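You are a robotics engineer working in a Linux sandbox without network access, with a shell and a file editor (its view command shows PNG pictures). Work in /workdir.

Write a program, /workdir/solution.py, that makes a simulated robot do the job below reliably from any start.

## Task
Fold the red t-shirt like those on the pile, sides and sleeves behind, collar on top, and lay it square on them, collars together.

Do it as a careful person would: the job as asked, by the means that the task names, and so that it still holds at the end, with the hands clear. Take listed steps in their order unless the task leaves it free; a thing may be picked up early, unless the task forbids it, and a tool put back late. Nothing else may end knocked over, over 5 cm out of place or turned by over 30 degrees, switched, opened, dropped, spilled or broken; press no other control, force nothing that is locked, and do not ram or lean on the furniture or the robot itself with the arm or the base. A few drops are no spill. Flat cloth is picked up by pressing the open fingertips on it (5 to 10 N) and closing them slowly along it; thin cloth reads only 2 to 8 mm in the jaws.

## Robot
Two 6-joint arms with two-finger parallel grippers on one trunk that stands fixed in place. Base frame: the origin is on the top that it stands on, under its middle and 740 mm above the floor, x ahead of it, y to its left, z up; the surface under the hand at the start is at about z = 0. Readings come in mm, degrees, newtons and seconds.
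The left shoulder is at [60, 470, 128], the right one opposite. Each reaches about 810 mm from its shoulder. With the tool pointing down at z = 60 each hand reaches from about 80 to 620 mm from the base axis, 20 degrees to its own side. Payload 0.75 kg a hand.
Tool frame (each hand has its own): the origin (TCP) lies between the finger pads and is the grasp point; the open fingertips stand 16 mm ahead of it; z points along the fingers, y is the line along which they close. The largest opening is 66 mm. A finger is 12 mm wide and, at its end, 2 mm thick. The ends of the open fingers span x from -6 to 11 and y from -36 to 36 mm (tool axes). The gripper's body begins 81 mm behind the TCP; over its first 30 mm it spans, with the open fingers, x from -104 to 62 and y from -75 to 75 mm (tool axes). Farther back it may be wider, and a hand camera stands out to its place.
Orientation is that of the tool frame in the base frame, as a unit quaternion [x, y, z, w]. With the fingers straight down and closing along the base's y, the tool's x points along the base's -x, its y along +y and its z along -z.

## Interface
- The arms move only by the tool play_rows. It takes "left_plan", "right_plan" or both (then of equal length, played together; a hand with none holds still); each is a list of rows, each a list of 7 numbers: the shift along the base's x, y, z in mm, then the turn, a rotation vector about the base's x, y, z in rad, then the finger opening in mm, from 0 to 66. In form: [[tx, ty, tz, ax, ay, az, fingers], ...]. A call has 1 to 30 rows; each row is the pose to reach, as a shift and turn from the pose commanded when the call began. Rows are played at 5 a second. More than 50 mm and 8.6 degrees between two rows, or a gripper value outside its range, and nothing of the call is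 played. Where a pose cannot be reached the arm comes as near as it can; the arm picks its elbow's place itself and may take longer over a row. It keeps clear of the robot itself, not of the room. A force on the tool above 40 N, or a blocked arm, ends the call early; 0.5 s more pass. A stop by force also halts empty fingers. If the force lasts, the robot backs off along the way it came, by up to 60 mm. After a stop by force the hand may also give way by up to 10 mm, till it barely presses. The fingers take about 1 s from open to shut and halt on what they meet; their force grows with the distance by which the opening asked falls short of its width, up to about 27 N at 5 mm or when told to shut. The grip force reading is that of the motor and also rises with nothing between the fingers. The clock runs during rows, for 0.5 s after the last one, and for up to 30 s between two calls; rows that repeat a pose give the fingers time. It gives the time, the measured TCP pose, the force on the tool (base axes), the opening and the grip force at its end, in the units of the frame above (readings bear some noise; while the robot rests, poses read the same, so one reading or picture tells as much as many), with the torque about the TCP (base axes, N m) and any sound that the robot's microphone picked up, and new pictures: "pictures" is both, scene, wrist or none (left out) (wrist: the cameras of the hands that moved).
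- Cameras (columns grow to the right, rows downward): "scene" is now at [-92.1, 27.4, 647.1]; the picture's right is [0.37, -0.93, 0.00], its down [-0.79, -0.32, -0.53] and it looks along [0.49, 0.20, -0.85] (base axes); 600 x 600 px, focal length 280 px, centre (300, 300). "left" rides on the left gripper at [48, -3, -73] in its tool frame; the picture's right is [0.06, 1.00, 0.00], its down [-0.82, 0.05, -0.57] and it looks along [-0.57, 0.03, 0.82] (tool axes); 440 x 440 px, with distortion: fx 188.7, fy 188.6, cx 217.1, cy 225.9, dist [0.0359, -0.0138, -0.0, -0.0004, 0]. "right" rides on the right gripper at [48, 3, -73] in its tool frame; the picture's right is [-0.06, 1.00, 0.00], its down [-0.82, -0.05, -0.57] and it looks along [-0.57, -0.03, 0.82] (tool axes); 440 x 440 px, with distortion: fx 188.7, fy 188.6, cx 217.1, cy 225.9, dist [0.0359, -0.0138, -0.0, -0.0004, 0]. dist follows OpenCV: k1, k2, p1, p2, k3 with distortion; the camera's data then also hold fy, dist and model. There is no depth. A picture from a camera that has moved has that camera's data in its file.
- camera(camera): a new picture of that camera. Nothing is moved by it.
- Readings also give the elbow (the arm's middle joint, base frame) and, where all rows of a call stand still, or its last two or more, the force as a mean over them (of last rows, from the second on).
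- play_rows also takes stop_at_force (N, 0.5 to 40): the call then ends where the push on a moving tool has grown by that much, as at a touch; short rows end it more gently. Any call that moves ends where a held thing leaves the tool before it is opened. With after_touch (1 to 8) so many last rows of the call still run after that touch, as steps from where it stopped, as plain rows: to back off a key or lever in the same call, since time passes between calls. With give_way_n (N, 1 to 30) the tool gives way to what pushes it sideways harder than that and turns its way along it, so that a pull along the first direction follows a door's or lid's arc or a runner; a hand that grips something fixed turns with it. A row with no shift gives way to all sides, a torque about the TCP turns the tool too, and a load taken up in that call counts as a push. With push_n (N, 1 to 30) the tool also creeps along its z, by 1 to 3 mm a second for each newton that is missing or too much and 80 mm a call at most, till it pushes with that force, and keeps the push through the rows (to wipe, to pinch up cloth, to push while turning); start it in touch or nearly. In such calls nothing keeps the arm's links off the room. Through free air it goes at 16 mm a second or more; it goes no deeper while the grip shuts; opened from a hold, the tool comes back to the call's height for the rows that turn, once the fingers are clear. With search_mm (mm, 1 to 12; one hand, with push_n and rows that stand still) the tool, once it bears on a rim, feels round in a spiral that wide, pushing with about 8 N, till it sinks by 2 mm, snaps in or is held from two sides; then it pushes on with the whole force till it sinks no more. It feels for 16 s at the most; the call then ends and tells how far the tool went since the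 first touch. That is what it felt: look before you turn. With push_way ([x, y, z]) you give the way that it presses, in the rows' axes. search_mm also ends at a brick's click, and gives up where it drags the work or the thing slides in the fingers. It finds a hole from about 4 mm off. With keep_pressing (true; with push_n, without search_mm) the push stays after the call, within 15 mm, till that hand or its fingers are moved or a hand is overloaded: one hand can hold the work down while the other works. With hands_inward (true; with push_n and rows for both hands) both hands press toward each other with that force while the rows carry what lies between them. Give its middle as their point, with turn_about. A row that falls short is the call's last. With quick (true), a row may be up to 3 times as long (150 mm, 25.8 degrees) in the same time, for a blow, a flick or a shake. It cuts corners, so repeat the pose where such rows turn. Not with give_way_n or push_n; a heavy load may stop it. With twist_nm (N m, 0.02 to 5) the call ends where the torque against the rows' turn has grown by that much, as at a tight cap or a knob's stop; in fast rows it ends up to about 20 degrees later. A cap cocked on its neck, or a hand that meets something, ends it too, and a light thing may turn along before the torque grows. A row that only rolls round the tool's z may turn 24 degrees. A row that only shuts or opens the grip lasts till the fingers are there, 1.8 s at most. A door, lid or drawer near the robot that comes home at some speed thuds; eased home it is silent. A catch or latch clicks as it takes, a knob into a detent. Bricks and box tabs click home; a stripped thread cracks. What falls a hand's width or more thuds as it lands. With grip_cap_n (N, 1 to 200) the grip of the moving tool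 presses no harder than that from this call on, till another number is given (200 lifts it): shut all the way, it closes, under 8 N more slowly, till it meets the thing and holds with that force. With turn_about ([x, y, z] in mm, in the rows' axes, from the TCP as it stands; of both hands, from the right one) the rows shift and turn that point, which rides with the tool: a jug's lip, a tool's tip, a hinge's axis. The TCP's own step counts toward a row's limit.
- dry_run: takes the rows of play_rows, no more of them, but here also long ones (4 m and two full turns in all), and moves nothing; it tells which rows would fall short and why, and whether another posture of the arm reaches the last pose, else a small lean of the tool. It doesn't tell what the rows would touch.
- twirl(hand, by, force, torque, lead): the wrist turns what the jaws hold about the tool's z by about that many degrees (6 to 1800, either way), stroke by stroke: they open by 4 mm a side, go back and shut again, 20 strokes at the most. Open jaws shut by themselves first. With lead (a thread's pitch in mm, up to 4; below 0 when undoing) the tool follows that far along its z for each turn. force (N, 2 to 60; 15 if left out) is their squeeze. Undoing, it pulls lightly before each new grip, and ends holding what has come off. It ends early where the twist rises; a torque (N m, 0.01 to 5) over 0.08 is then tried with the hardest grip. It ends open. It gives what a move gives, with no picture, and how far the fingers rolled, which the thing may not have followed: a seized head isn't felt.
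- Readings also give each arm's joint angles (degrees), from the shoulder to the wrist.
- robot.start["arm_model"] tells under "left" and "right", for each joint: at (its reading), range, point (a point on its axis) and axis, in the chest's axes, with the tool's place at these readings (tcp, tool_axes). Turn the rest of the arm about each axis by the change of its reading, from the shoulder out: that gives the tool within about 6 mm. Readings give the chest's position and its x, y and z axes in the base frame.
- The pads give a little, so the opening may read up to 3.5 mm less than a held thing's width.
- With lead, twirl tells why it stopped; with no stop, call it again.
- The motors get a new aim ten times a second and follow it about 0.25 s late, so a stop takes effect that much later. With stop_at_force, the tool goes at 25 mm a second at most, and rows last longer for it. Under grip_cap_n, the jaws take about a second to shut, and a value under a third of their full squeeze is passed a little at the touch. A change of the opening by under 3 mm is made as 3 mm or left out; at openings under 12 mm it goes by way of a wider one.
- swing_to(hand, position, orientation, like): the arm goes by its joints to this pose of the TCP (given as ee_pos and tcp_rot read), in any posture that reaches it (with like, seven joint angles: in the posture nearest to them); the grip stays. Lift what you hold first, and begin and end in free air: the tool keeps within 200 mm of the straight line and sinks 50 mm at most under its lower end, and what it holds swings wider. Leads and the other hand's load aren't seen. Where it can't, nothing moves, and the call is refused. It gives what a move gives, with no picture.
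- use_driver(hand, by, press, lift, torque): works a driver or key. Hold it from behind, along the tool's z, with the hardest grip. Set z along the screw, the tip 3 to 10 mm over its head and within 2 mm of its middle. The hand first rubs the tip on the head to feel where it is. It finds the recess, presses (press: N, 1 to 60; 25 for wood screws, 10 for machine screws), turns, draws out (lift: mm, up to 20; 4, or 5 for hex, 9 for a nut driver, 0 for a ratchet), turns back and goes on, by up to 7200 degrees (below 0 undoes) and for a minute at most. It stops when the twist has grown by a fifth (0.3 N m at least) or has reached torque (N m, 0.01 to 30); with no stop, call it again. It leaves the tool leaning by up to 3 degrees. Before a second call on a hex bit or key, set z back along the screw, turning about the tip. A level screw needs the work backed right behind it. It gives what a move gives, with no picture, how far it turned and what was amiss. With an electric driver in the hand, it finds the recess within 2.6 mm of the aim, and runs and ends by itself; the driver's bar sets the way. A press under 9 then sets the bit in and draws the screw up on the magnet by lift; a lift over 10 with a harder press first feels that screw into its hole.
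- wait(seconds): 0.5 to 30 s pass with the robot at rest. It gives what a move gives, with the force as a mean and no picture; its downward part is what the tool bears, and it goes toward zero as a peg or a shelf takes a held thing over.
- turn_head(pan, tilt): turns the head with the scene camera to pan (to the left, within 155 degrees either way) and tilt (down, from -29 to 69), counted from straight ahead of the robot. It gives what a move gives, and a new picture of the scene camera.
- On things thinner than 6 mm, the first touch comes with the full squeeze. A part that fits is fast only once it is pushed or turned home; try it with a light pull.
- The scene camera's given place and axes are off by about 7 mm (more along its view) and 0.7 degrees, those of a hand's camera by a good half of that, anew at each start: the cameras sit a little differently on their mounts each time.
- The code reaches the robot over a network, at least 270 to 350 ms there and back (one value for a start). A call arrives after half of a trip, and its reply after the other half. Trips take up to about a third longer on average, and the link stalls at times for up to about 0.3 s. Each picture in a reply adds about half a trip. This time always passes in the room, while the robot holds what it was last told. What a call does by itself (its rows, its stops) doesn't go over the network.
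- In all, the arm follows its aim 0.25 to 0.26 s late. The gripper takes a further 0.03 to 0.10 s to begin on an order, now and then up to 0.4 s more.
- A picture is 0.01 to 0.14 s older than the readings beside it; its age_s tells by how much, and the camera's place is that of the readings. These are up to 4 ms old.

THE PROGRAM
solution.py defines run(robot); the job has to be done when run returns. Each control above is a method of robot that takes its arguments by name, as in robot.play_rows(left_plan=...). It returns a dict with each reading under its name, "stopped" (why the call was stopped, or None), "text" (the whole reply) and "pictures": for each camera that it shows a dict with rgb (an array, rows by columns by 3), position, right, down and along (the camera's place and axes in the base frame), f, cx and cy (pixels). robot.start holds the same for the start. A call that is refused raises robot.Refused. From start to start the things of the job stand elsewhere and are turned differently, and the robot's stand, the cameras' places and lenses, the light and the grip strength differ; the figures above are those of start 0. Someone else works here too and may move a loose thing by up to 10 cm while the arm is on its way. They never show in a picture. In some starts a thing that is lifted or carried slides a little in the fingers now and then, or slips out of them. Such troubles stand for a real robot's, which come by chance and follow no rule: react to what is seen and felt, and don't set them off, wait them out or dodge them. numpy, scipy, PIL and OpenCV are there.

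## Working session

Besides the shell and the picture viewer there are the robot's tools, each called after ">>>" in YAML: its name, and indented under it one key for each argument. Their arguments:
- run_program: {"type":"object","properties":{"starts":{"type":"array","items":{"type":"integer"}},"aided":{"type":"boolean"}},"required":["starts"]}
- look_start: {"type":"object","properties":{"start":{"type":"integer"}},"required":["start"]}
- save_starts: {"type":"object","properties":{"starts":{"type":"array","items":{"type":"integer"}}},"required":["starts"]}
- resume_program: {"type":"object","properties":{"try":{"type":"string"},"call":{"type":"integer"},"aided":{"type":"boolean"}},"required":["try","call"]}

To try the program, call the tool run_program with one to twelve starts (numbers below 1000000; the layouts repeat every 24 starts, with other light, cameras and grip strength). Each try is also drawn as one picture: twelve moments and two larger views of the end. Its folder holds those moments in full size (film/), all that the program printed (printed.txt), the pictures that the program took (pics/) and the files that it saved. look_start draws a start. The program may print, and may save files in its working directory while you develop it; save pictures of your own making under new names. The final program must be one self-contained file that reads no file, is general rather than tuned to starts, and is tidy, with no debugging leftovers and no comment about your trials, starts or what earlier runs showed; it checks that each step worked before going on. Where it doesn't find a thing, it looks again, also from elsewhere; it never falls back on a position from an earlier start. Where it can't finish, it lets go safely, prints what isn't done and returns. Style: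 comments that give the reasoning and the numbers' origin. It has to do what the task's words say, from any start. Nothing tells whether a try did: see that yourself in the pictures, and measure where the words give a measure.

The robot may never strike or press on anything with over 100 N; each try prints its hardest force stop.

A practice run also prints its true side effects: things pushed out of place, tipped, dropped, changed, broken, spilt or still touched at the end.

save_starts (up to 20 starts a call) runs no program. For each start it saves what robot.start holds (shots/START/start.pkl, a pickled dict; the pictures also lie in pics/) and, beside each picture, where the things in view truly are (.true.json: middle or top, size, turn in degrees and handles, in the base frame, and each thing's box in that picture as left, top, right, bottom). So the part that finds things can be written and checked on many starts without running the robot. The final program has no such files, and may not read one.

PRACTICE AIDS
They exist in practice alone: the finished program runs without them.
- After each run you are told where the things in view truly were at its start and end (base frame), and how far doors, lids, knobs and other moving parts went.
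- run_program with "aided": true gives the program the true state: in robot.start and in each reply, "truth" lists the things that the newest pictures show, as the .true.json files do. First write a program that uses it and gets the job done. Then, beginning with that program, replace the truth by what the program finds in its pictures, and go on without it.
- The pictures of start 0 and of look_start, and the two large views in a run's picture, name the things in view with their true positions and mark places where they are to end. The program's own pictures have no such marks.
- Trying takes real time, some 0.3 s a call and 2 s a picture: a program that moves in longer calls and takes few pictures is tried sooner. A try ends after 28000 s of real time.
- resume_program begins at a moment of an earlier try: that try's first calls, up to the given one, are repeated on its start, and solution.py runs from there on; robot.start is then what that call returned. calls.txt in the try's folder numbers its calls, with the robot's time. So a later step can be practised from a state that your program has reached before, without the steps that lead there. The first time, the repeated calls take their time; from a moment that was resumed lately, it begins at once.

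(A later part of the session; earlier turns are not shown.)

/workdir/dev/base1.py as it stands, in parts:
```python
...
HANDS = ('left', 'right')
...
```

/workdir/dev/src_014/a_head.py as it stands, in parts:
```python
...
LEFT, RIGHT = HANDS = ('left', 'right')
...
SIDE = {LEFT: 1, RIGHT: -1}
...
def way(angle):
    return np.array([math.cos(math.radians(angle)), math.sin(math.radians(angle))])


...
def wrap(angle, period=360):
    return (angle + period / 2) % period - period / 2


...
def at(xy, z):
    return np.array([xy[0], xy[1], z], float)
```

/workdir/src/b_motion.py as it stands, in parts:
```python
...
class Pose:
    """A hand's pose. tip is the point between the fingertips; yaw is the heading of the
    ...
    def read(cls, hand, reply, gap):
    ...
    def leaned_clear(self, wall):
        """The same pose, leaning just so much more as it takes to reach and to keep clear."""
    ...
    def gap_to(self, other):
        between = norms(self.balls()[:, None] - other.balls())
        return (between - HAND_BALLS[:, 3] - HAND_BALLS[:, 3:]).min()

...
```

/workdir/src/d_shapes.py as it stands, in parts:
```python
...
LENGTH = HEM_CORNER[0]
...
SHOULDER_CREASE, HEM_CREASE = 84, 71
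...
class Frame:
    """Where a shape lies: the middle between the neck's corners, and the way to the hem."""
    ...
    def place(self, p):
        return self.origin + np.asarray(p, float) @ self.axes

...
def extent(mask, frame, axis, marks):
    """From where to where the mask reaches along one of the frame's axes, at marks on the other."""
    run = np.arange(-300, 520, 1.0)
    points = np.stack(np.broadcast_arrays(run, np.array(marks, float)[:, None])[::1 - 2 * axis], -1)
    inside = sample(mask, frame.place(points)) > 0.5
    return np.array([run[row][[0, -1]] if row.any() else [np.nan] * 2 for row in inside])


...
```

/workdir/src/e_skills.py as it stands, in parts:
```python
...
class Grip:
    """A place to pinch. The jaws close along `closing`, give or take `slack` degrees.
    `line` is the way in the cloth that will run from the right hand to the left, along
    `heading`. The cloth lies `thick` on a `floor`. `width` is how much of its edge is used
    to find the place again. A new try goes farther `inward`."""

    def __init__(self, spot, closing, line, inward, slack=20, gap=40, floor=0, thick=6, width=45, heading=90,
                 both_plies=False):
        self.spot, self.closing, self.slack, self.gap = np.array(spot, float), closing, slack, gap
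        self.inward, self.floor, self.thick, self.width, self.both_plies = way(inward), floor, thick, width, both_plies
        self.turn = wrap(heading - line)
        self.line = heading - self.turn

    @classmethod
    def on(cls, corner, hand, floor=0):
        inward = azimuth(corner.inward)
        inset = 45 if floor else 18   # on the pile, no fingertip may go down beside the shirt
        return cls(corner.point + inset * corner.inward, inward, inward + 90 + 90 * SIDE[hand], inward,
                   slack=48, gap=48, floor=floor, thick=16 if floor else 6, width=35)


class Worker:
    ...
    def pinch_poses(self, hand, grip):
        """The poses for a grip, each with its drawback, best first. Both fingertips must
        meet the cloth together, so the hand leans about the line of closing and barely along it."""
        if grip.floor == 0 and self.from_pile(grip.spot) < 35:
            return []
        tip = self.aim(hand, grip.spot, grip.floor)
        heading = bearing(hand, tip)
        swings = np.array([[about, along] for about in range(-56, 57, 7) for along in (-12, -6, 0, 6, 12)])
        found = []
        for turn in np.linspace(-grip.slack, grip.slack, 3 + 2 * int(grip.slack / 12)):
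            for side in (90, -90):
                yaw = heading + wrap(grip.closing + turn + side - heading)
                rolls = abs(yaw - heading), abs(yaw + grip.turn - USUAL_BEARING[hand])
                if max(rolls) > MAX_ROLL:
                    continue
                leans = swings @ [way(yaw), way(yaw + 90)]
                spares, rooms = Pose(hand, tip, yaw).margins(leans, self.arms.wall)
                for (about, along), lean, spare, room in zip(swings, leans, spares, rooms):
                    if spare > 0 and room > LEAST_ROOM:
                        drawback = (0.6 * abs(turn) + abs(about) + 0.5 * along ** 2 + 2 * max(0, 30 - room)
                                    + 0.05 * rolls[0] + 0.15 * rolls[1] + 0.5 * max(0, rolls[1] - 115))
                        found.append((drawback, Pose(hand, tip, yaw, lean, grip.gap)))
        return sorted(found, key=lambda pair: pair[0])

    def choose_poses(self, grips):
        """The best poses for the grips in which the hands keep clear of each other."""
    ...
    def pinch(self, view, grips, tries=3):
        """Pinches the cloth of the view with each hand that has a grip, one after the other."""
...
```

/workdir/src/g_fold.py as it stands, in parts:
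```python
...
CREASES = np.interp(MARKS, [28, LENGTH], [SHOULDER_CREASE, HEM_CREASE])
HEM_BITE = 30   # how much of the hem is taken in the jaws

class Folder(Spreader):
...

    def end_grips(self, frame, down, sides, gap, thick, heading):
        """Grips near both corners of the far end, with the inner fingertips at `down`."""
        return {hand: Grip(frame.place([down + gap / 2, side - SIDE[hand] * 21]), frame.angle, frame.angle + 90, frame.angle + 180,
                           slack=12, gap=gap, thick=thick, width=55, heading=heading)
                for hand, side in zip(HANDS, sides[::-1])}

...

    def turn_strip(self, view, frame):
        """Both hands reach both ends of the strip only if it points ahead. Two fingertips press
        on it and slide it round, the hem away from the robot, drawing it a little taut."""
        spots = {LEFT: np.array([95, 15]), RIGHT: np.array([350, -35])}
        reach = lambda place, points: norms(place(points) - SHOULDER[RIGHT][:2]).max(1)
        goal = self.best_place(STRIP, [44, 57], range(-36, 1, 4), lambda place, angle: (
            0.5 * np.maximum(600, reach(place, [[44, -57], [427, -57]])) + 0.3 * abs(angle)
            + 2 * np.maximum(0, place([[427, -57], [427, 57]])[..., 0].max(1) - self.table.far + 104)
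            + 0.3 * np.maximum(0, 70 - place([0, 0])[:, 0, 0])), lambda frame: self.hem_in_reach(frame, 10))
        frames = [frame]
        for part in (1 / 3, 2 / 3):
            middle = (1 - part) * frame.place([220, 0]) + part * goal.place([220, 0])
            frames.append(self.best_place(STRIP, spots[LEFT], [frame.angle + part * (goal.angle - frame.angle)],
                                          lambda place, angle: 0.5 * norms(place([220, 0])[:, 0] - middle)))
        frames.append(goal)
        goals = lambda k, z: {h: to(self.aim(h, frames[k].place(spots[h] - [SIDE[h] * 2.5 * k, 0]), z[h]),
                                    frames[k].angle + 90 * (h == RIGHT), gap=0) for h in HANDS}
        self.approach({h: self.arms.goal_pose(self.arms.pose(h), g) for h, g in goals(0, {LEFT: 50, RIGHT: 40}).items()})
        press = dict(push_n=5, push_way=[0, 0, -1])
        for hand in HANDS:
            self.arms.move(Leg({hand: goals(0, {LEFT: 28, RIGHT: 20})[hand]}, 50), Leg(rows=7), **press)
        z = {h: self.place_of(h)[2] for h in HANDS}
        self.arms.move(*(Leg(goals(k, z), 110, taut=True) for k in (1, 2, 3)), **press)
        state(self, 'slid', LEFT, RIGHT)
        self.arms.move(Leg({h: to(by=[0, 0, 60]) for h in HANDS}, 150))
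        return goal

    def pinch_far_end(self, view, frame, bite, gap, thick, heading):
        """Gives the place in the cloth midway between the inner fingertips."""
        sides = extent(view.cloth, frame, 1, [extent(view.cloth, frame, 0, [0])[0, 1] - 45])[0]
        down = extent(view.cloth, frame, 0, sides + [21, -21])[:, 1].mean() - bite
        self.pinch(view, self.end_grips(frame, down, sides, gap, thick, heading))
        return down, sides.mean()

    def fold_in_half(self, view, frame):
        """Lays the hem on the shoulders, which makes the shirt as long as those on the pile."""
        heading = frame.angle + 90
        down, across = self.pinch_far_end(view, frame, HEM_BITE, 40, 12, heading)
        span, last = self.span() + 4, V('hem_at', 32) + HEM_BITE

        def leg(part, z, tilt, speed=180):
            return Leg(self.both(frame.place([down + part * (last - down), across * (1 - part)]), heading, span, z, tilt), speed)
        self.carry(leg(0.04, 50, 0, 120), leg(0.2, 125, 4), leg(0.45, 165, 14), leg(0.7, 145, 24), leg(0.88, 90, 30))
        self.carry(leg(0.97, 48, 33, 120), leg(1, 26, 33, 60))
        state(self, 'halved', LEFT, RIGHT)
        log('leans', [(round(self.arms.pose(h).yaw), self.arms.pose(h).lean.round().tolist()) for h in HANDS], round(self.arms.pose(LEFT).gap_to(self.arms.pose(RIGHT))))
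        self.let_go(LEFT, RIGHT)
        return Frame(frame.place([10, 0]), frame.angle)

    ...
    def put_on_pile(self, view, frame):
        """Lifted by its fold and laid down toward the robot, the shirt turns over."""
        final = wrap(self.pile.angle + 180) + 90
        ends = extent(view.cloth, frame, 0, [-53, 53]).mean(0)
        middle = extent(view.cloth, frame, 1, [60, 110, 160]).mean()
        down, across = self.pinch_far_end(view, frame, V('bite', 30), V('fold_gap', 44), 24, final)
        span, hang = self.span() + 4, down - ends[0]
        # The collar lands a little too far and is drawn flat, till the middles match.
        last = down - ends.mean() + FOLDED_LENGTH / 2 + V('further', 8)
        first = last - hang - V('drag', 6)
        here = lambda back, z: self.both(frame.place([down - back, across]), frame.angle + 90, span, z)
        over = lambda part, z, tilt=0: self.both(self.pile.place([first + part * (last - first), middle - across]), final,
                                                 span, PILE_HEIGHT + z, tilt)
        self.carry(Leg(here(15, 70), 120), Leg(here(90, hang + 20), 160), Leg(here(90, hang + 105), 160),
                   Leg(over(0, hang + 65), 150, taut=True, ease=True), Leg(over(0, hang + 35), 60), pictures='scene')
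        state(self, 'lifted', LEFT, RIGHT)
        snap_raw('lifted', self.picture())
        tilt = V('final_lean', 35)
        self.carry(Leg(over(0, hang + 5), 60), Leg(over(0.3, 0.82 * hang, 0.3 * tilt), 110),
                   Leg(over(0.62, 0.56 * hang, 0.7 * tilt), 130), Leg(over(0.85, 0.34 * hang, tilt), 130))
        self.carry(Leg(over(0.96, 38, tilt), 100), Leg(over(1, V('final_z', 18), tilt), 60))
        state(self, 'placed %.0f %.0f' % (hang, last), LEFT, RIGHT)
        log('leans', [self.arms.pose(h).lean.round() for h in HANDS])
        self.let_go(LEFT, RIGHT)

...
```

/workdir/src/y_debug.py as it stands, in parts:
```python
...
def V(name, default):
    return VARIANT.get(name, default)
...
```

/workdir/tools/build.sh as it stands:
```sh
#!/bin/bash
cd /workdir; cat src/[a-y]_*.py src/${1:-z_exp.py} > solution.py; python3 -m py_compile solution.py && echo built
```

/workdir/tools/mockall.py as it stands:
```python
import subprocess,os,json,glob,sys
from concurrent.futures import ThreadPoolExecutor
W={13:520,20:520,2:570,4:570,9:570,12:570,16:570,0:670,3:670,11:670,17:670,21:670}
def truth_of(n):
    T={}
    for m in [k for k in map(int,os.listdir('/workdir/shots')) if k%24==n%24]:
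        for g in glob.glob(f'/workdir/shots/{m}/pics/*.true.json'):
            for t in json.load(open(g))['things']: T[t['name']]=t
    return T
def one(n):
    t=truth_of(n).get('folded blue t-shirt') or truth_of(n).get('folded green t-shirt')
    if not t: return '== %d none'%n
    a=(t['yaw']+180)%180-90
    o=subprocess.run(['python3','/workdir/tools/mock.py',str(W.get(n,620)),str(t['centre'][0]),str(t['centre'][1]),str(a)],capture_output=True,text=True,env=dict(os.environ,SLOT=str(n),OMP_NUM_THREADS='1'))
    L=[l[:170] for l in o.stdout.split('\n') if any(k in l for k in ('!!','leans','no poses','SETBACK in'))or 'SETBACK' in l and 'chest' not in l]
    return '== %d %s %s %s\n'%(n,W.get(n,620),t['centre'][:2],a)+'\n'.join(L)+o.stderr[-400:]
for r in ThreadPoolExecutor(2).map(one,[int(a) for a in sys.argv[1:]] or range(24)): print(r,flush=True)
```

```bash
cd /workdir && cat > /tmp/t3.py <<'EOF'
exec(open('/workdir/tools/lib2.py').read())
for yl,yr in ((-113,55),(-125,55),(-137,43),(55,55),(67,43),(55,235)):
  for span in (104,112):
    out=[]
    mid=np.array([124,119]); heading=55
    for share in (1,0.6,0.2):
        for splay in range(0,41,10):
            P={}
            for h,y in zip(HANDS,(yl,yr)):
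                o=SIDE[h]*way(heading)
                P[h]=Pose(h,at(mid+span/2*o,26),y,share*33*way(heading-90)-splay*o).leaned_clear(570)
            out.append((round(P[LEFT].gap_to(P[RIGHT])),share,splay,P[LEFT].lean.round().tolist(),P[RIGHT].lean.round().tolist()))
    print(yl,yr,span,[o[0] for o in out],max(out))
EOF
python3 /tmp/t3.py; grep -h -B3 "halved" runs/012_start16/log.txt runs/014_start20/log.txt | cut -c1-200; grep -h -A12 "^--- 4[1-5]" runs/012_start16/texts.txt | cut -c1-200 | head -40
```

```text
-113 55 104 [-21, -24, -39, -39, -25, -29, -33, -44, -29, -10, -32, -35, -41, -21, 4] (4, 0.2, 40, [-18.0, -37.0], [4.0, 4.0])
-113 55 112 [-15, -29, -43, -33, -19, -24, -36, -41, -22, -2, -26, -40, -36, -13, 12] (12, 0.2, 40, [-18.0, -37.0], [4.0, 4.0])
-125 55 104 [-28, -12, -29, -38, -30, -29, -29, -37, -25, -12, -32, -39, -45, -22, 4] (4, 0.2, 40, [-18.0, -37.0], [4.0, 4.0])
-125 55 112 [-22, -17, -32, -36, -24, -24, -35, -35, -19, -4, -26, -47, -41, -15, 11] (11, 0.2, 40, [-18.0, -37.0], [4.0, 4.0])
-137 43 104 [-38, -26, -13, -5, -8, -30, -18, -3, 0, 8, -27, -20, -13, 3, 22] (22, 0.2, 40, [-18.0, -37.0], [3.0, 5.0])
-137 43 112 [-32, -20, -6, -3, -4, -26, -12, -3, 4, 13, -21, -23, -11, 8, 28] (28, 0.2, 40, [-18.0, -37.0], [3.0, 5.0])
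55 55 104 [-20, -15, -17, -12, -5, -29, -21, -12, 2, 12, -32, -18, -10, 6, 25] (25, 0.2, 40, [-18.0, -37.0], [4.0, 4.0])
55 55 112 [-12, -15, -14, -10, 2, -24, -22, -7, 8, 19, -26, -15, -4, 13, 32] (32, 0.2, 40, [-18.0, -37.0], [4.0, 4.0])
67 43 104 [-14, -12, -12, -8, -2, -17, -20, -8, 3, 16, -27, -17, -4, 12, 30] (30, 0.2, 40, [-18.0, -37.0], [3.0, 5.0])
67 43 112 [-14, -12, -8, -2, 5, -15, -18, -3, 9, 23, -21, -14, 2, 19, 37] (37, 0.2, 40, [-18.0, -37.0], [3.0, 5.0])
55 235 104 [-12, -1, 4, 30, 48, -23, -8, 20, 46, 57, -28, 0, 22, 46, 64] (64, 0.2, 40, [-18.0, -37.0], [3.0, 9.0])
55 235 112 [-7, 6, 13, 37, 52, -19, -3, 25, 48, 60, -21, 9, 31, 50, 68] (68, 0.2, 40, [-18.0, -37.0], [2.0, 7.0])
141.9 #44 pinched real 1729 l [496.  90.   8.] F[ 1. -3. 10.] w2.5/33.0
141.9 #45 pinch right [451. -43.] closing -17 yaw 73 [10. 34.] guess [  1. -16.] shift [ 15. -26.]
146.1 #46 pinched real 1852 r [456. -42.   8.] F[-5. -2.  8.] w3.6/32.7
152.5 #48 halved real 2022 l [132. 197.  40.] F[ 1. -1.  4.] w2.5/32.9 r [90. 57. 24.] F[ 0. 18. -1.] w3.5/33.1 [[122, 172, 52], [111, 75, 30], [205, 157, 14], [171, 68, 18]] [98.0, 132.0, 2.0] 63.0
--
129.4 #41 pinched real 1413 l [423. -41.   6.] F[ 1. -1. 10.] w2.4/27.8
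129.4 #42 pinch right [ 351. -129.] closing -38 yaw 52 [ 9. 11.] guess [-14. -19.] shift [ -8. -25.]
133.9 #43 pinched real 1489 r [ 352. -125.    3.] F[ 1.  4. 11.] w3.2/28.1
140.4 #45 halved real 1689 l [118. 200.  28.] F[-4.  5.  3.] w2.2/27.4 r [ 49. 106.  12.] F[-1. 21. -2.] w3.0/28.1 [[83, 160, 40], [58, 146, 36], [148, 143, 5], [117, 69, 24]] [72.0, 157.0, 2.0] 48.0
--- 41 play_rows
left joints allow a turn about the tool's z of: [230.0, -110.0]
right joints allow a turn about the tool's z of: [190.0, -150.0]
--- 42 play_rows
left joints allow a turn about the tool's z of: [170.0, -170.0]
right joints allow a turn about the tool's z of: [170.0, -170.0]
--- 43 play_rows
left joints allow a turn about the tool's z of: [280.0, -60.0]
right joints allow a turn about the tool's z of: [230.0, -120.0]
--- 44 play_rows
left joints allow a turn about the tool's z of: [290.0, -50.0]
--- 45 camera
taken
--- 46 play_rows
right joints allow a turn about the tool's z of: [240.0, -110.0]
--- 47 play_rows
left joints allow a turn about the tool's z of: [350.0, 0.0]
right joints allow a turn about the tool's z of: [140.0, -100.0]
--- 48 play_rows
left joints allow a turn about the tool's z of: [340.0, 0.0]
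right joints allow a turn about the tool's z of: [160.0, -100.0]
--- 49 play_rows
left joints allow a turn about the tool's z of: [330.0, -10.0]
right joints allow a turn about the tool's z of: [160.0, -180.0]
```

```bash
cd /workdir && python3 - <<'EOF'
def sub(p, a, b, n=1):
    s=open(p).read()
    assert s.count(a)>=1, (p, a)
    open(p,'w').write(s.replace(a,b) if n==0 else s.replace(a,b,n))
sub('src/e_skills.py', """    to find the place again. A new try goes farther `inward`.\"\"\"
""", """    to find the place again. A new try goes farther `inward`. Of the two yaws that close
    the same way, one `facing` the given heading is preferred.\"\"\"
""")
sub('src/e_skills.py', """                 both_plies=False):
""", """                 both_plies=False, facing=None):
""")
sub('src/e_skills.py', """        self.turn = wrap(heading - line)
""", """        self.facing = np.zeros(2) if facing is None else way(facing)
        self.turn = wrap(heading - line)
""")
sub('src/e_skills.py', """                                    + 0.05 * rolls[0] + 0.15 * rolls[1] + 0.5 * max(0, rolls[1] - 115))
""", """                                    + 0.05 * rolls[0] + 0.15 * rolls[1] + 0.5 * max(0, rolls[1] - 115)
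                                    - 10 * grip.facing @ way(yaw))
""")
s=open('src/g_fold.py').read()
a=s.index("    def end_grips(self"); b=s.index("    def turn_strip(self")
s=s[:a]+'''    def end_grips(self, frame, down, sides, inset, **how):
        """Grips near both corners of the far end, with the inner fingertips at `down`."""
        return {hand: Grip(frame.place([down + how['gap'] / 2, side - SIDE[hand] * inset]), frame.angle, frame.angle + 90,
                           frame.angle + 180, slack=12, width=55, **how)
                for hand, side in zip(HANDS, sides[::-1])}

    def hem_grips(self, frame, down, sides):
        # On a slanting strip the fold ends near the pole. There the right wrist cannot make
        # room, so the left hand must have its wide side away from it.
        heading = frame.angle + 90
        return self.end_grips(frame, down, sides, 17, gap=40, thick=12, heading=heading, facing=heading if heading < 72 else None)

    def hem_in_reach(self, frame, spare):
        return all(self.choose_poses(self.hem_grips(Frame(frame.origin + off, frame.angle), LENGTH - BITE, [-HEM_CREASE, HEM_CREASE]))
                   for off in ([spare, 0], [0, spare], [0, -spare]))

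'''+s[b:]
a=s.index("    def pinch_far_end(self"); b=s.index("    def fold_in_half(self")
s=s[:a]+'''    def far_end(self, view, frame):
        """How far down the inner fingertips go to pinch the far end, and where its sides are."""
        sides = extent(view.cloth, frame, 1, [extent(view.cloth, frame, 0, [0])[0, 1] - 45])[0]
        return extent(view.cloth, frame, 0, sides + [21, -21])[:, 1].mean() - BITE, sides

'''+s[b:]
s=s.replace("""        down, across = self.pinch_far_end(view, frame, HEM_BITE, 40, 12, heading)
        span, last = self.span() + 4, V('hem_at', 32) + HEM_BITE
""","""        down, sides = self.far_end(view, frame)
        self.pinch(view, self.hem_grips(frame, down, sides))
        span, across, last = self.span() + 4, sides.mean(), V('hem_at', 32) + BITE
""")
s=s.replace("""        down, across = self.pinch_far_end(view, frame, V('bite', 30), V('fold_gap', 44), 24, final)
        span, hang = self.span() + 4, down - ends[0]
""","""        down, sides = self.far_end(view, frame)
        self.pinch(view, self.end_grips(frame, down, sides, 21, gap=44, thick=24, heading=final))
        span, across, hang = self.span() + 4, sides.mean(), down - ends[0]
""")
s=s.replace("HEM_BITE = 30   # how much of the hem is taken in the jaws","BITE = 30   # how much of the hem, or of the half fold, is taken in the jaws")
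open('src/g_fold.py','w').write(s)
EOF
grep -n HEM_BITE src/*.py; tools/build.sh; python3 tools/mockall.py 4 0 10 8| grep -v "joints"; python3 tools/mock.py 520 60 -220 -10 | grep -E '!!|leans|SETB' | cut -c1-200; for d in runs/014_start*; do grep -h table $d/log.txt; done
```

```text
built
== 4 570 [79.0, -213.0] -7.0
111.0 #42 leans [(67, [-11.0, -35.0]), (55, [9.0, -1.0])] 22
135.0 #51 leans [array([ -7., -11.]), array([35., -4.])]
== 0 670 [255.0, -141.0] -9.0
113.1 #43 leans [(75, [2.0, -31.0]), (75, [-2.0, 7.0])] 23
136.9 #52 leans [array([ 21., -16.]), array([37.,  9.])]
== 10 620 [70.0, -214.0] 2.0
112.0 #42 leans [(-82, [30.0, -26.0]), (86, [25.0, 28.0])] 31
135.2 #51 leans [array([-13., -14.]), array([35.,  1.])]
== 8 620 [134.0, -191.0] 19.0
110.8 #42 leans [(75, [-2.0, -31.0]), (75, [-15.0, 17.0])] 49
129.2 #49    !! hands (13, 11, {'left': [73.0, -134.0, 129.0], 'right': [112.0, -274.0, 128.0]})
134.4 #51 leans [array([  1., -15.]), array([33., 11.])]
110.2 #42 leans [(55, [-10.0, -33.0]), (55, [3.0, 4.0])] 23
134.4 #51 leans [array([-11., -12.]), array([35., -6.])]
139.4 #54 SETBACK the chest is not on top
  3.5 #2 table -80.0 666.0 pile [ 359. -161.] 172
  3.3 #2 table -136.0 602.0 pile [ 222. -154.] -167
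  3.4 #2 table -132.0 614.0 pile [ 174. -210.] -178
  3.3 #2 table -218.0 514.0 pile [ 166. -228.] 162
  3.3 #2 table -130.0 610.0 pile [ 278. -127.] -155
  3.3 #2 table -74.0 670.0 pile [ 337. -134.] 157
  3.5 #2 table -218.0 534.0 pile [ 109. -255.] 162
  3.5 #2 table -144.0 594.0 pile [ 191. -151.] -159
  3.5 #2 table -194.0 560.0 pile [ 178. -224.] 174
  3.2 #2 table -122.0 626.0 pile [ 339. -124.] 157
  3.2 #2 table -128.0 610.0 pile [ 138. -236.] -176
  3.4 #2 table -186.0 560.0 pile [ 186. -198.] 178
```

```bash
cd /workdir && cp -r src dev/src_015 && tools/build.sh
```

```text
built
```

>>> run_program:
  starts: [3,6,8,11,12,13,15,16,19,21,22,25]
  aided: true

```text
start 3: the program ran to its end; ended at 404 s after 117 calls; force stops 0; side effects: child tee is still touched; picture: runs/015_start3/film.png
truly, at the start (base frame, mm): red t-shirt middle [169.0, 197.0, 32.0], its own corners (two of the hem, then the upper outer ends) [[124.0, 209.0, 2.0], [165.0, 183.0, 1.0], [200.0, 110.0, 1.0], [182.0, 305.0, 4.0]], the middle of its top edge [224.0, 212.0, 2.0], 21% lying open; softener bottle middle [600.0, -510.0, 125.0], turned -98.0 degrees; laundry soap middle [610.0, -400.0, 18.0], turned -78.0 degrees; plastic bowl middle [540.0, 650.0, 48.0], turned -90.0 degrees; folded blue t-shirt middle [182.0, -163.0, 31.0], turned -92.0 degrees; folded green t-shirt middle [180.0, -174.0, 10.0], turned -95.0 degrees
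truly, at the end (base frame, mm): red t-shirt middle [296.0, 46.0, 8.0], its own corners (two of the hem, then the upper outer ends) [[520.0, 1.0, 16.0], [492.0, -9.0, 15.0], [176.0, 133.0, 5.0], [224.0, 21.0, 20.0]], the middle of its top edge [113.0, 122.0, 2.0], 46% lying open; folded blue t-shirt middle [182.0, -163.0, 31.0], turned -92.0 degrees; folded green t-shirt middle [180.0, -174.0, 10.0], turned -95.0 degrees; laundry soap middle [610.0, -400.0, 18.0], turned -78.0 degrees
the shirt does not cover the pile 172; the shirt did not open 236; time

start 6: the program ran to its end; ended at 401 s after 120 calls; force stops 0; side effects: child tee is still touched; picture: runs/015_start6/film.png
truly, at the start (base frame, mm): red t-shirt middle [129.0, 221.0, 32.0], its own corners (two of the hem, then the upper outer ends) [[85.0, 237.0, 2.0], [124.0, 208.0, 1.0], [154.0, 133.0, 1.0], [149.0, 328.0, 4.0]], the middle of its top edge [185.0, 233.0, 2.0], 21% lying open; softener bottle middle [550.0, -510.0, 125.0], turned -98.0 degrees; laundry soap middle [560.0, -400.0, 18.0], turned -78.0 degrees; folded blue t-shirt middle [215.0, -131.0, 31.0], turned -76.0 degrees; plastic bowl middle [490.0, 650.0, 48.0], turned -90.0 degrees; folded green t-shirt middle [217.0, -133.0, 10.0], turned -78.0 degrees
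truly, at the end (base frame, mm): red t-shirt middle [439.0, 180.0, 13.0], its own corners (two of the hem, then the upper outer ends) [[247.0, 317.0, 2.0], [269.0, 4.0, 6.0], [517.0, -50.0, 5.0], [480.0, 404.0, 84.0]], the middle of its top edge [436.0, 184.0, 6.0], 66% lying open; folded blue t-shirt middle [212.0, -131.0, 31.0], turned -68.0 degrees; folded green t-shirt middle [214.0, -135.0, 10.0], turned -74.0 degrees; plastic bowl middle [493.0, 649.0, 48.0], turned -90.0 degrees
the shirt does not cover the pile 163; the cloth is not where it was seen 190; the shirt did not open 237; the fingers shut on nothing 249; time

start 8: the program ran to its end; ended at 402 s after 113 calls; force stops 0; side effects: child tee is still touched; picture: runs/015_start8/film.png
truly, at the start (base frame, mm): red t-shirt middle [74.0, 167.0, 32.0], its own corners (two of the hem, then the upper outer ends) [[28.0, 173.0, 2.0], [72.0, 153.0, 1.0], [117.0, 86.0, 1.0], [71.0, 276.0, 4.0]], the middle of its top edge [126.0, 190.0, 2.0], 21% lying open; softener bottle middle [550.0, -460.0, 125.0], turned -98.0 degrees; laundry soap middle [560.0, -350.0, 18.0], turned -78.0 degrees; plastic bowl middle [490.0, 700.0, 48.0], turned -90.0 degrees; folded blue t-shirt middle [134.0, -191.0, 31.0], turned -71.0 degrees; folded green t-shirt middle [137.0, -197.0, 10.0], turned -73.0 degrees
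truly, at the end (base frame, mm): red t-shirt middle [367.0, 128.0, 27.0], its own corners (two of the hem, then the upper outer ends) [[188.0, 280.0, 11.0], [202.0, -21.0, 5.0], [452.0, -93.0, 92.0], [435.0, 349.0, 77.0]], the middle of its top edge [396.0, 129.0, 6.0], 63% lying open; laundry soap middle [560.0, -350.0, 18.0], turned -78.0 degrees; folded blue t-shirt middle [134.0, -191.0, 31.0], turned -71.0 degrees; folded green t-shirt middle [137.0, -197.0, 10.0], turned -73.0 degrees; plastic bowl middle [490.0, 700.0, 48.0], turned -90.0 degrees; softener bottle middle [550.0, -460.0, 125.0], turned -98.0 degrees
the shirt did not open 43; the shirt does not cover the pile 236; time

start 11: the program ran to its end; ended at 402 s after 115 calls; force stops 2, the hardest at 45 N; side effects: child tee is still touched; picture: runs/015_start11/film.png
truly, at the start (base frame, mm): red t-shirt middle [174.0, 90.0, 32.0], its own corners (two of the hem, then the upper outer ends) [[128.0, 86.0, 2.0], [176.0, 76.0, 1.0], [234.0, 20.0, 1.0], [148.0, 195.0, 4.0]], the middle of its top edge [220.0, 124.0, 2.0], 21% lying open; softener bottle middle [600.0, -510.0, 125.0], turned -98.0 degrees; laundry soap middle [610.0, -400.0, 18.0], turned -78.0 degrees; plastic bowl middle [540.0, 650.0, 48.0], turned -90.0 degrees; folded blue t-shirt middle [78.0, -225.0, 31.0], turned -87.0 degrees; folded green t-shirt middle [79.0, -232.0, 10.0], turned -90.0 degrees
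truly, at the end (base frame, mm): red t-shirt middle [381.0, 106.0, 13.0], its own corners (two of the hem, then the upper outer ends) [[353.0, 46.0, 2.0], [503.0, -134.0, 2.0], [173.0, -3.0, 7.0], [429.0, 325.0, 77.0]], the middle of its top edge [271.0, 236.0, 2.0], 66% lying open; folded blue t-shirt middle [78.0, -225.0, 31.0], turned -87.0 degrees; folded green t-shirt middle [79.0, -232.0, 10.0], turned -90.0 degrees; plastic bowl middle [540.0, 650.0, 48.0], turned -90.0 degrees
the hands were held up 262; time

start 12: the program ran to its end; ended at 403 s after 118 calls; force stops 0; side effects: child tee is still touched; picture: runs/015_start12/film.png
truly, at the start (base frame, mm): red t-shirt middle [120.0, 107.0, 32.0], its own corners (two of the hem, then the upper outer ends) [[76.0, 123.0, 2.0], [115.0, 93.0, 1.0], [143.0, 17.0, 1.0], [142.0, 213.0, 4.0]], the middle of its top edge [176.0, 117.0, 2.0], 21% lying open; softener bottle middle [500.0, -510.0, 125.0], turned -98.0 degrees; laundry soap middle [510.0, -400.0, 18.0], turned -78.0 degrees; plastic bowl middle [440.0, 650.0, 48.0], turned -90.0 degrees
truly, at the end (base frame, mm): red t-shirt middle [264.0, 273.0, 26.0], its own corners (two of the hem, then the upper outer ends) [[310.0, 371.0, 2.0], [256.0, 486.0, 131.0], [320.0, 261.0, 1.0], [307.0, 54.0, 1.0]], the middle of its top edge [262.0, 162.0, 2.0], 45% lying open; plastic bowl middle [440.0, 650.0, 48.0], turned -90.0 degrees; folded blue t-shirt middle [59.0, -218.0, 31.0], turned -79.0 degrees; folded green t-shirt middle [60.0, -220.0, 10.0], turned -82.0 degrees
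the sides are not folded to the width of the pile 123; the shirt did not open 181; the shirt does not cover the pile 355; time

start 13: the program ran to its end; ended at 403 s after 112 calls; force stops 0; side effects: child tee is still touched; picture: runs/015_start13/film.png
truly, at the start (base frame, mm): red t-shirt middle [56.0, 166.0, 32.0], its own corners (two of the hem, then the upper outer ends) [[15.0, 187.0, 2.0], [50.0, 154.0, 1.0], [70.0, 75.0, 1.0], [90.0, 269.0, 4.0]], the middle of its top edge [113.0, 170.0, 2.0], 21% lying open; softener bottle middle [450.0, -560.0, 125.0], turned -98.0 degrees; laundry soap middle [460.0, -450.0, 18.0], turned -78.0 degrees; plastic bowl middle [390.0, 600.0, 48.0], turned -90.0 degrees
truly, at the end (base frame, mm): red t-shirt middle [371.0, 133.0, 31.0], its own corners (two of the hem, then the upper outer ends) [[172.0, 240.0, 2.0], [216.0, -32.0, 3.0], [428.0, -91.0, 85.0], [442.0, 375.0, 82.0]], the middle of its top edge [391.0, 155.0, 20.0], 60% lying open; plastic bowl middle [390.0, 600.0, 48.0], turned -90.0 degrees; laundry soap middle [460.0, -450.0, 18.0], turned -78.0 degrees; folded blue t-shirt middle [64.0, -201.0, 31.0], turned -109.0 degrees; folded green t-shirt middle [59.0, -206.0, 10.0], turned -112.0 degrees
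the sides are not folded to the width of the pile 103; the shirt did not open 145; the first side is folded askew 352; time

start 15: the program ran to its end; ended at 400 s after 118 calls; force stops 0; side effects: child tee is still touched; picture: runs/015_start15/film.png
truly, at the start (base frame, mm): red t-shirt middle [112.0, 170.0, 32.0], its own corners (two of the hem, then the upper outer ends) [[68.0, 186.0, 2.0], [107.0, 156.0, 1.0], [135.0, 80.0, 1.0], [134.0, 276.0, 4.0]], the middle of its top edge [168.0, 180.0, 2.0], 21% lying open; softener bottle middle [550.0, -560.0, 125.0], turned -98.0 degrees; laundry soap middle [560.0, -450.0, 18.0], turned -78.0 degrees; folded blue t-shirt middle [213.0, -150.0, 31.0], turned -81.0 degrees; folded green t-shirt middle [215.0, -152.0, 10.0], turned -83.0 degrees
truly, at the end (base frame, mm): red t-shirt middle [525.0, 128.0, 298.0], its own corners (two of the hem, then the upper outer ends) [[486.0, -95.0, 336.0], [498.0, 71.0, 216.0], [524.0, 332.0, 399.0], [544.0, 72.0, 70.0]], the middle of its top edge [538.0, 137.0, 315.0], 16% lying open
the shirt does not cover the pile 204; the cloth is not where it was seen 228; the hands were held up 278; time

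start 16: the program ran to its end; ended at 402 s after 115 calls; force stops 1, the hardest at 40 N; side effects: child tee is still touched; picture: runs/015_start16/film.png
truly, at the start (base frame, mm): red t-shirt middle [15.0, 179.0, 32.0], its own corners (two of the hem, then the upper outer ends) [[-31.0, 172.0, 2.0], [17.0, 165.0, 1.0], [79.0, 113.0, 1.0], [-18.0, 283.0, 4.0]], the middle of its top edge [59.0, 216.0, 2.0], 21% lying open; softener bottle middle [500.0, -510.0, 125.0], turned -98.0 degrees; laundry soap middle [510.0, -400.0, 18.0], turned -78.0 degrees; folded blue t-shirt middle [107.0, -203.0, 31.0], turned -118.0 degrees; folded green t-shirt middle [100.0, -205.0, 10.0], turned -121.0 degrees
truly, at the end (base frame, mm): red t-shirt middle [193.0, 147.0, 293.0], its own corners (two of the hem, then the upper outer ends) [[204.0, -90.0, 396.0], [247.0, 82.0, 153.0], [157.0, 359.0, 340.0], [167.0, 79.0, 120.0]], the middle of its top edge [163.0, 290.0, 257.0], 23% lying open; folded blue t-shirt middle [107.0, -204.0, 31.0], turned -117.0 degrees; folded green t-shirt middle [100.0, -206.0, 10.0], turned -120.0 degrees
the shirt does not cover the pile 208; the shirt did not open 276; the shirt did not open 321; the shirt did not open 365; time

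start 19: the program ran to its end; ended at 401 s after 112 calls; force stops 0; side effects: child tee is still touched; picture: runs/015_start19/film.png
truly, at the start (base frame, mm): red t-shirt middle [81.0, 205.0, 32.0], its own corners (two of the hem, then the upper outer ends) [[37.0, 192.0, 2.0], [85.0, 191.0, 1.0], [153.0, 146.0, 1.0], [37.0, 304.0, 4.0]], the middle of its top edge [121.0, 246.0, 2.0], 21% lying open; softener bottle middle [550.0, -460.0, 125.0], turned -98.0 degrees; laundry soap middle [560.0, -350.0, 18.0], turned -78.0 degrees; plastic bowl middle [490.0, 700.0, 48.0], turned -90.0 degrees
truly, at the end (base frame, mm): red t-shirt middle [398.0, 146.0, 12.0], its own corners (two of the hem, then the upper outer ends) [[181.0, 247.0, 4.0], [240.0, -33.0, 13.0], [424.0, -70.0, 15.0], [458.0, 352.0, 86.0]], the middle of its top edge [508.0, 154.0, 3.0], 68% lying open; folded blue t-shirt middle [63.0, -192.0, 31.0], turned -108.0 degrees; folded green t-shirt middle [58.0, -198.0, 10.0], turned -110.0 degrees; plastic bowl middle [490.0, 700.0, 48.0], turned -90.0 degrees
the shirt does not lie square on the pile 178; the shirt did not open 242; the shirt did not open 307; the shirt did not open 348; time

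start 21: the program ran to its end; ended at 401 s after 114 calls; force stops 0; side effects: none; picture: runs/015_start21/film.png
truly, at the start (base frame, mm): red t-shirt middle [101.0, 155.0, 32.0], its own corners (two of the hem, then the upper outer ends) [[59.0, 173.0, 2.0], [96.0, 142.0, 1.0], [121.0, 65.0, 1.0], [128.0, 260.0, 4.0]], the middle of its top edge [158.0, 163.0, 2.0], 21% lying open; softener bottle middle [600.0, -510.0, 125.0], turned -98.0 degrees; laundry soap middle [610.0, -400.0, 18.0], turned -78.0 degrees; plastic bowl middle [540.0, 650.0, 48.0], turned -90.0 degrees; folded blue t-shirt middle [208.0, -114.0, 31.0], turned -88.0 degrees; folded green t-shirt middle [207.0, -122.0, 10.0], turned -91.0 degrees
truly, at the end (base frame, mm): red t-shirt middle [329.0, 238.0, 9.0], its own corners (two of the hem, then the upper outer ends) [[296.0, 20.0, 17.0], [288.0, 36.0, 21.0], [408.0, 362.0, 12.0], [288.0, 339.0, 36.0]], the middle of its top edge [381.0, 426.0, 3.0], 46% lying open; plastic bowl middle [540.0, 650.0, 48.0], turned -90.0 degrees; folded blue t-shirt middle [208.0, -114.0, 31.0], turned -88.0 degrees; folded green t-shirt middle [207.0, -122.0, 10.0], turned -91.0 degrees; softener bottle middle [600.0, -510.0, 125.0], turned -98.0 degrees; laundry soap middle [610.0, -400.0, 18.0], turned -78.0 degrees
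the first side is folded askew 74; the cloth slipped out 92; the shirt did not open 152; the shirt did not open 198; time

start 22: the program ran to its end; ended at 401 s after 117 calls; force stops 0; side effects: child tee is still touched; picture: runs/015_start22/film.png
truly, at the start (base frame, mm): red t-shirt middle [152.0, 136.0, 32.0], its own corners (two of the hem, then the upper outer ends) [[107.0, 145.0, 2.0], [149.0, 122.0, 1.0], [188.0, 51.0, 1.0], [159.0, 244.0, 4.0]], the middle of its top edge [206.0, 154.0, 2.0], 21% lying open; softener bottle middle [550.0, -460.0, 125.0], turned -98.0 degrees; laundry soap middle [560.0, -350.0, 18.0], turned -78.0 degrees; plastic bowl middle [490.0, 700.0, 48.0], turned -90.0 degrees
truly, at the end (base frame, mm): red t-shirt middle [403.0, 116.0, 15.0], its own corners (two of the hem, then the upper outer ends) [[208.0, 255.0, 13.0], [249.0, -51.0, 2.0], [417.0, -108.0, 11.0], [451.0, 331.0, 82.0]], the middle of its top edge [414.0, 109.0, 6.0], 63% lying open; laundry soap middle [560.0, -350.0, 18.0], turned -78.0 degrees; softener bottle middle [550.0, -460.0, 125.0], turned -98.0 degrees; plastic bowl middle [490.0, 700.0, 48.0], turned -90.0 degrees; folded blue t-shirt middle [93.0, -181.0, 31.0], turned -94.0 degrees; folded green t-shirt middle [91.0, -193.0, 10.0], turned -97.0 degrees
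the shirt does not lie square on the pile 170; the shirt did not open 248; the shirt did not open 291; the shirt did not open 352; time

start 25: the program ran to its end; ended at 401 s after 110 calls; force stops 0; side effects: child tee is still touched; picture: runs/015_start25/film.png
truly, at the start (base frame, mm): red t-shirt middle [90.0, 149.0, 32.0], its own corners (two of the hem, then the upper outer ends) [[44.0, 151.0, 2.0], [90.0, 135.0, 1.0], [141.0, 72.0, 1.0], [78.0, 257.0, 4.0]], the middle of its top edge [140.0, 176.0, 2.0], 21% lying open; softener bottle middle [550.0, -560.0, 125.0], turned -98.0 degrees; laundry soap middle [560.0, -450.0, 18.0], turned -78.0 degrees; folded blue t-shirt middle [118.0, -197.0, 31.0], turned -79.0 degrees; folded green t-shirt middle [120.0, -199.0, 10.0], turned -82.0 degrees; plastic bowl middle [490.0, 600.0, 48.0], turned -90.0 degrees
truly, at the end (base frame, mm): red t-shirt middle [413.0, 122.0, 17.0], its own corners (two of the hem, then the upper outer ends) [[392.0, 176.0, 2.0], [523.0, 347.0, 2.0], [205.0, 236.0, 10.0], [452.0, -85.0, 88.0]], the middle of its top edge [311.0, -2.0, 2.0], 64% lying open; plastic bowl middle [490.0, 600.0, 48.0], turned -90.0 degrees; folded blue t-shirt middle [118.0, -197.0, 31.0], turned -79.0 degrees; folded green t-shirt middle [120.0, -199.0, 10.0], turned -82.0 degrees; laundry soap middle [560.0, -450.0, 18.0], turned -78.0 degrees
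the shirt did not open 47; the shirt does not lie square on the pile 332; time
```

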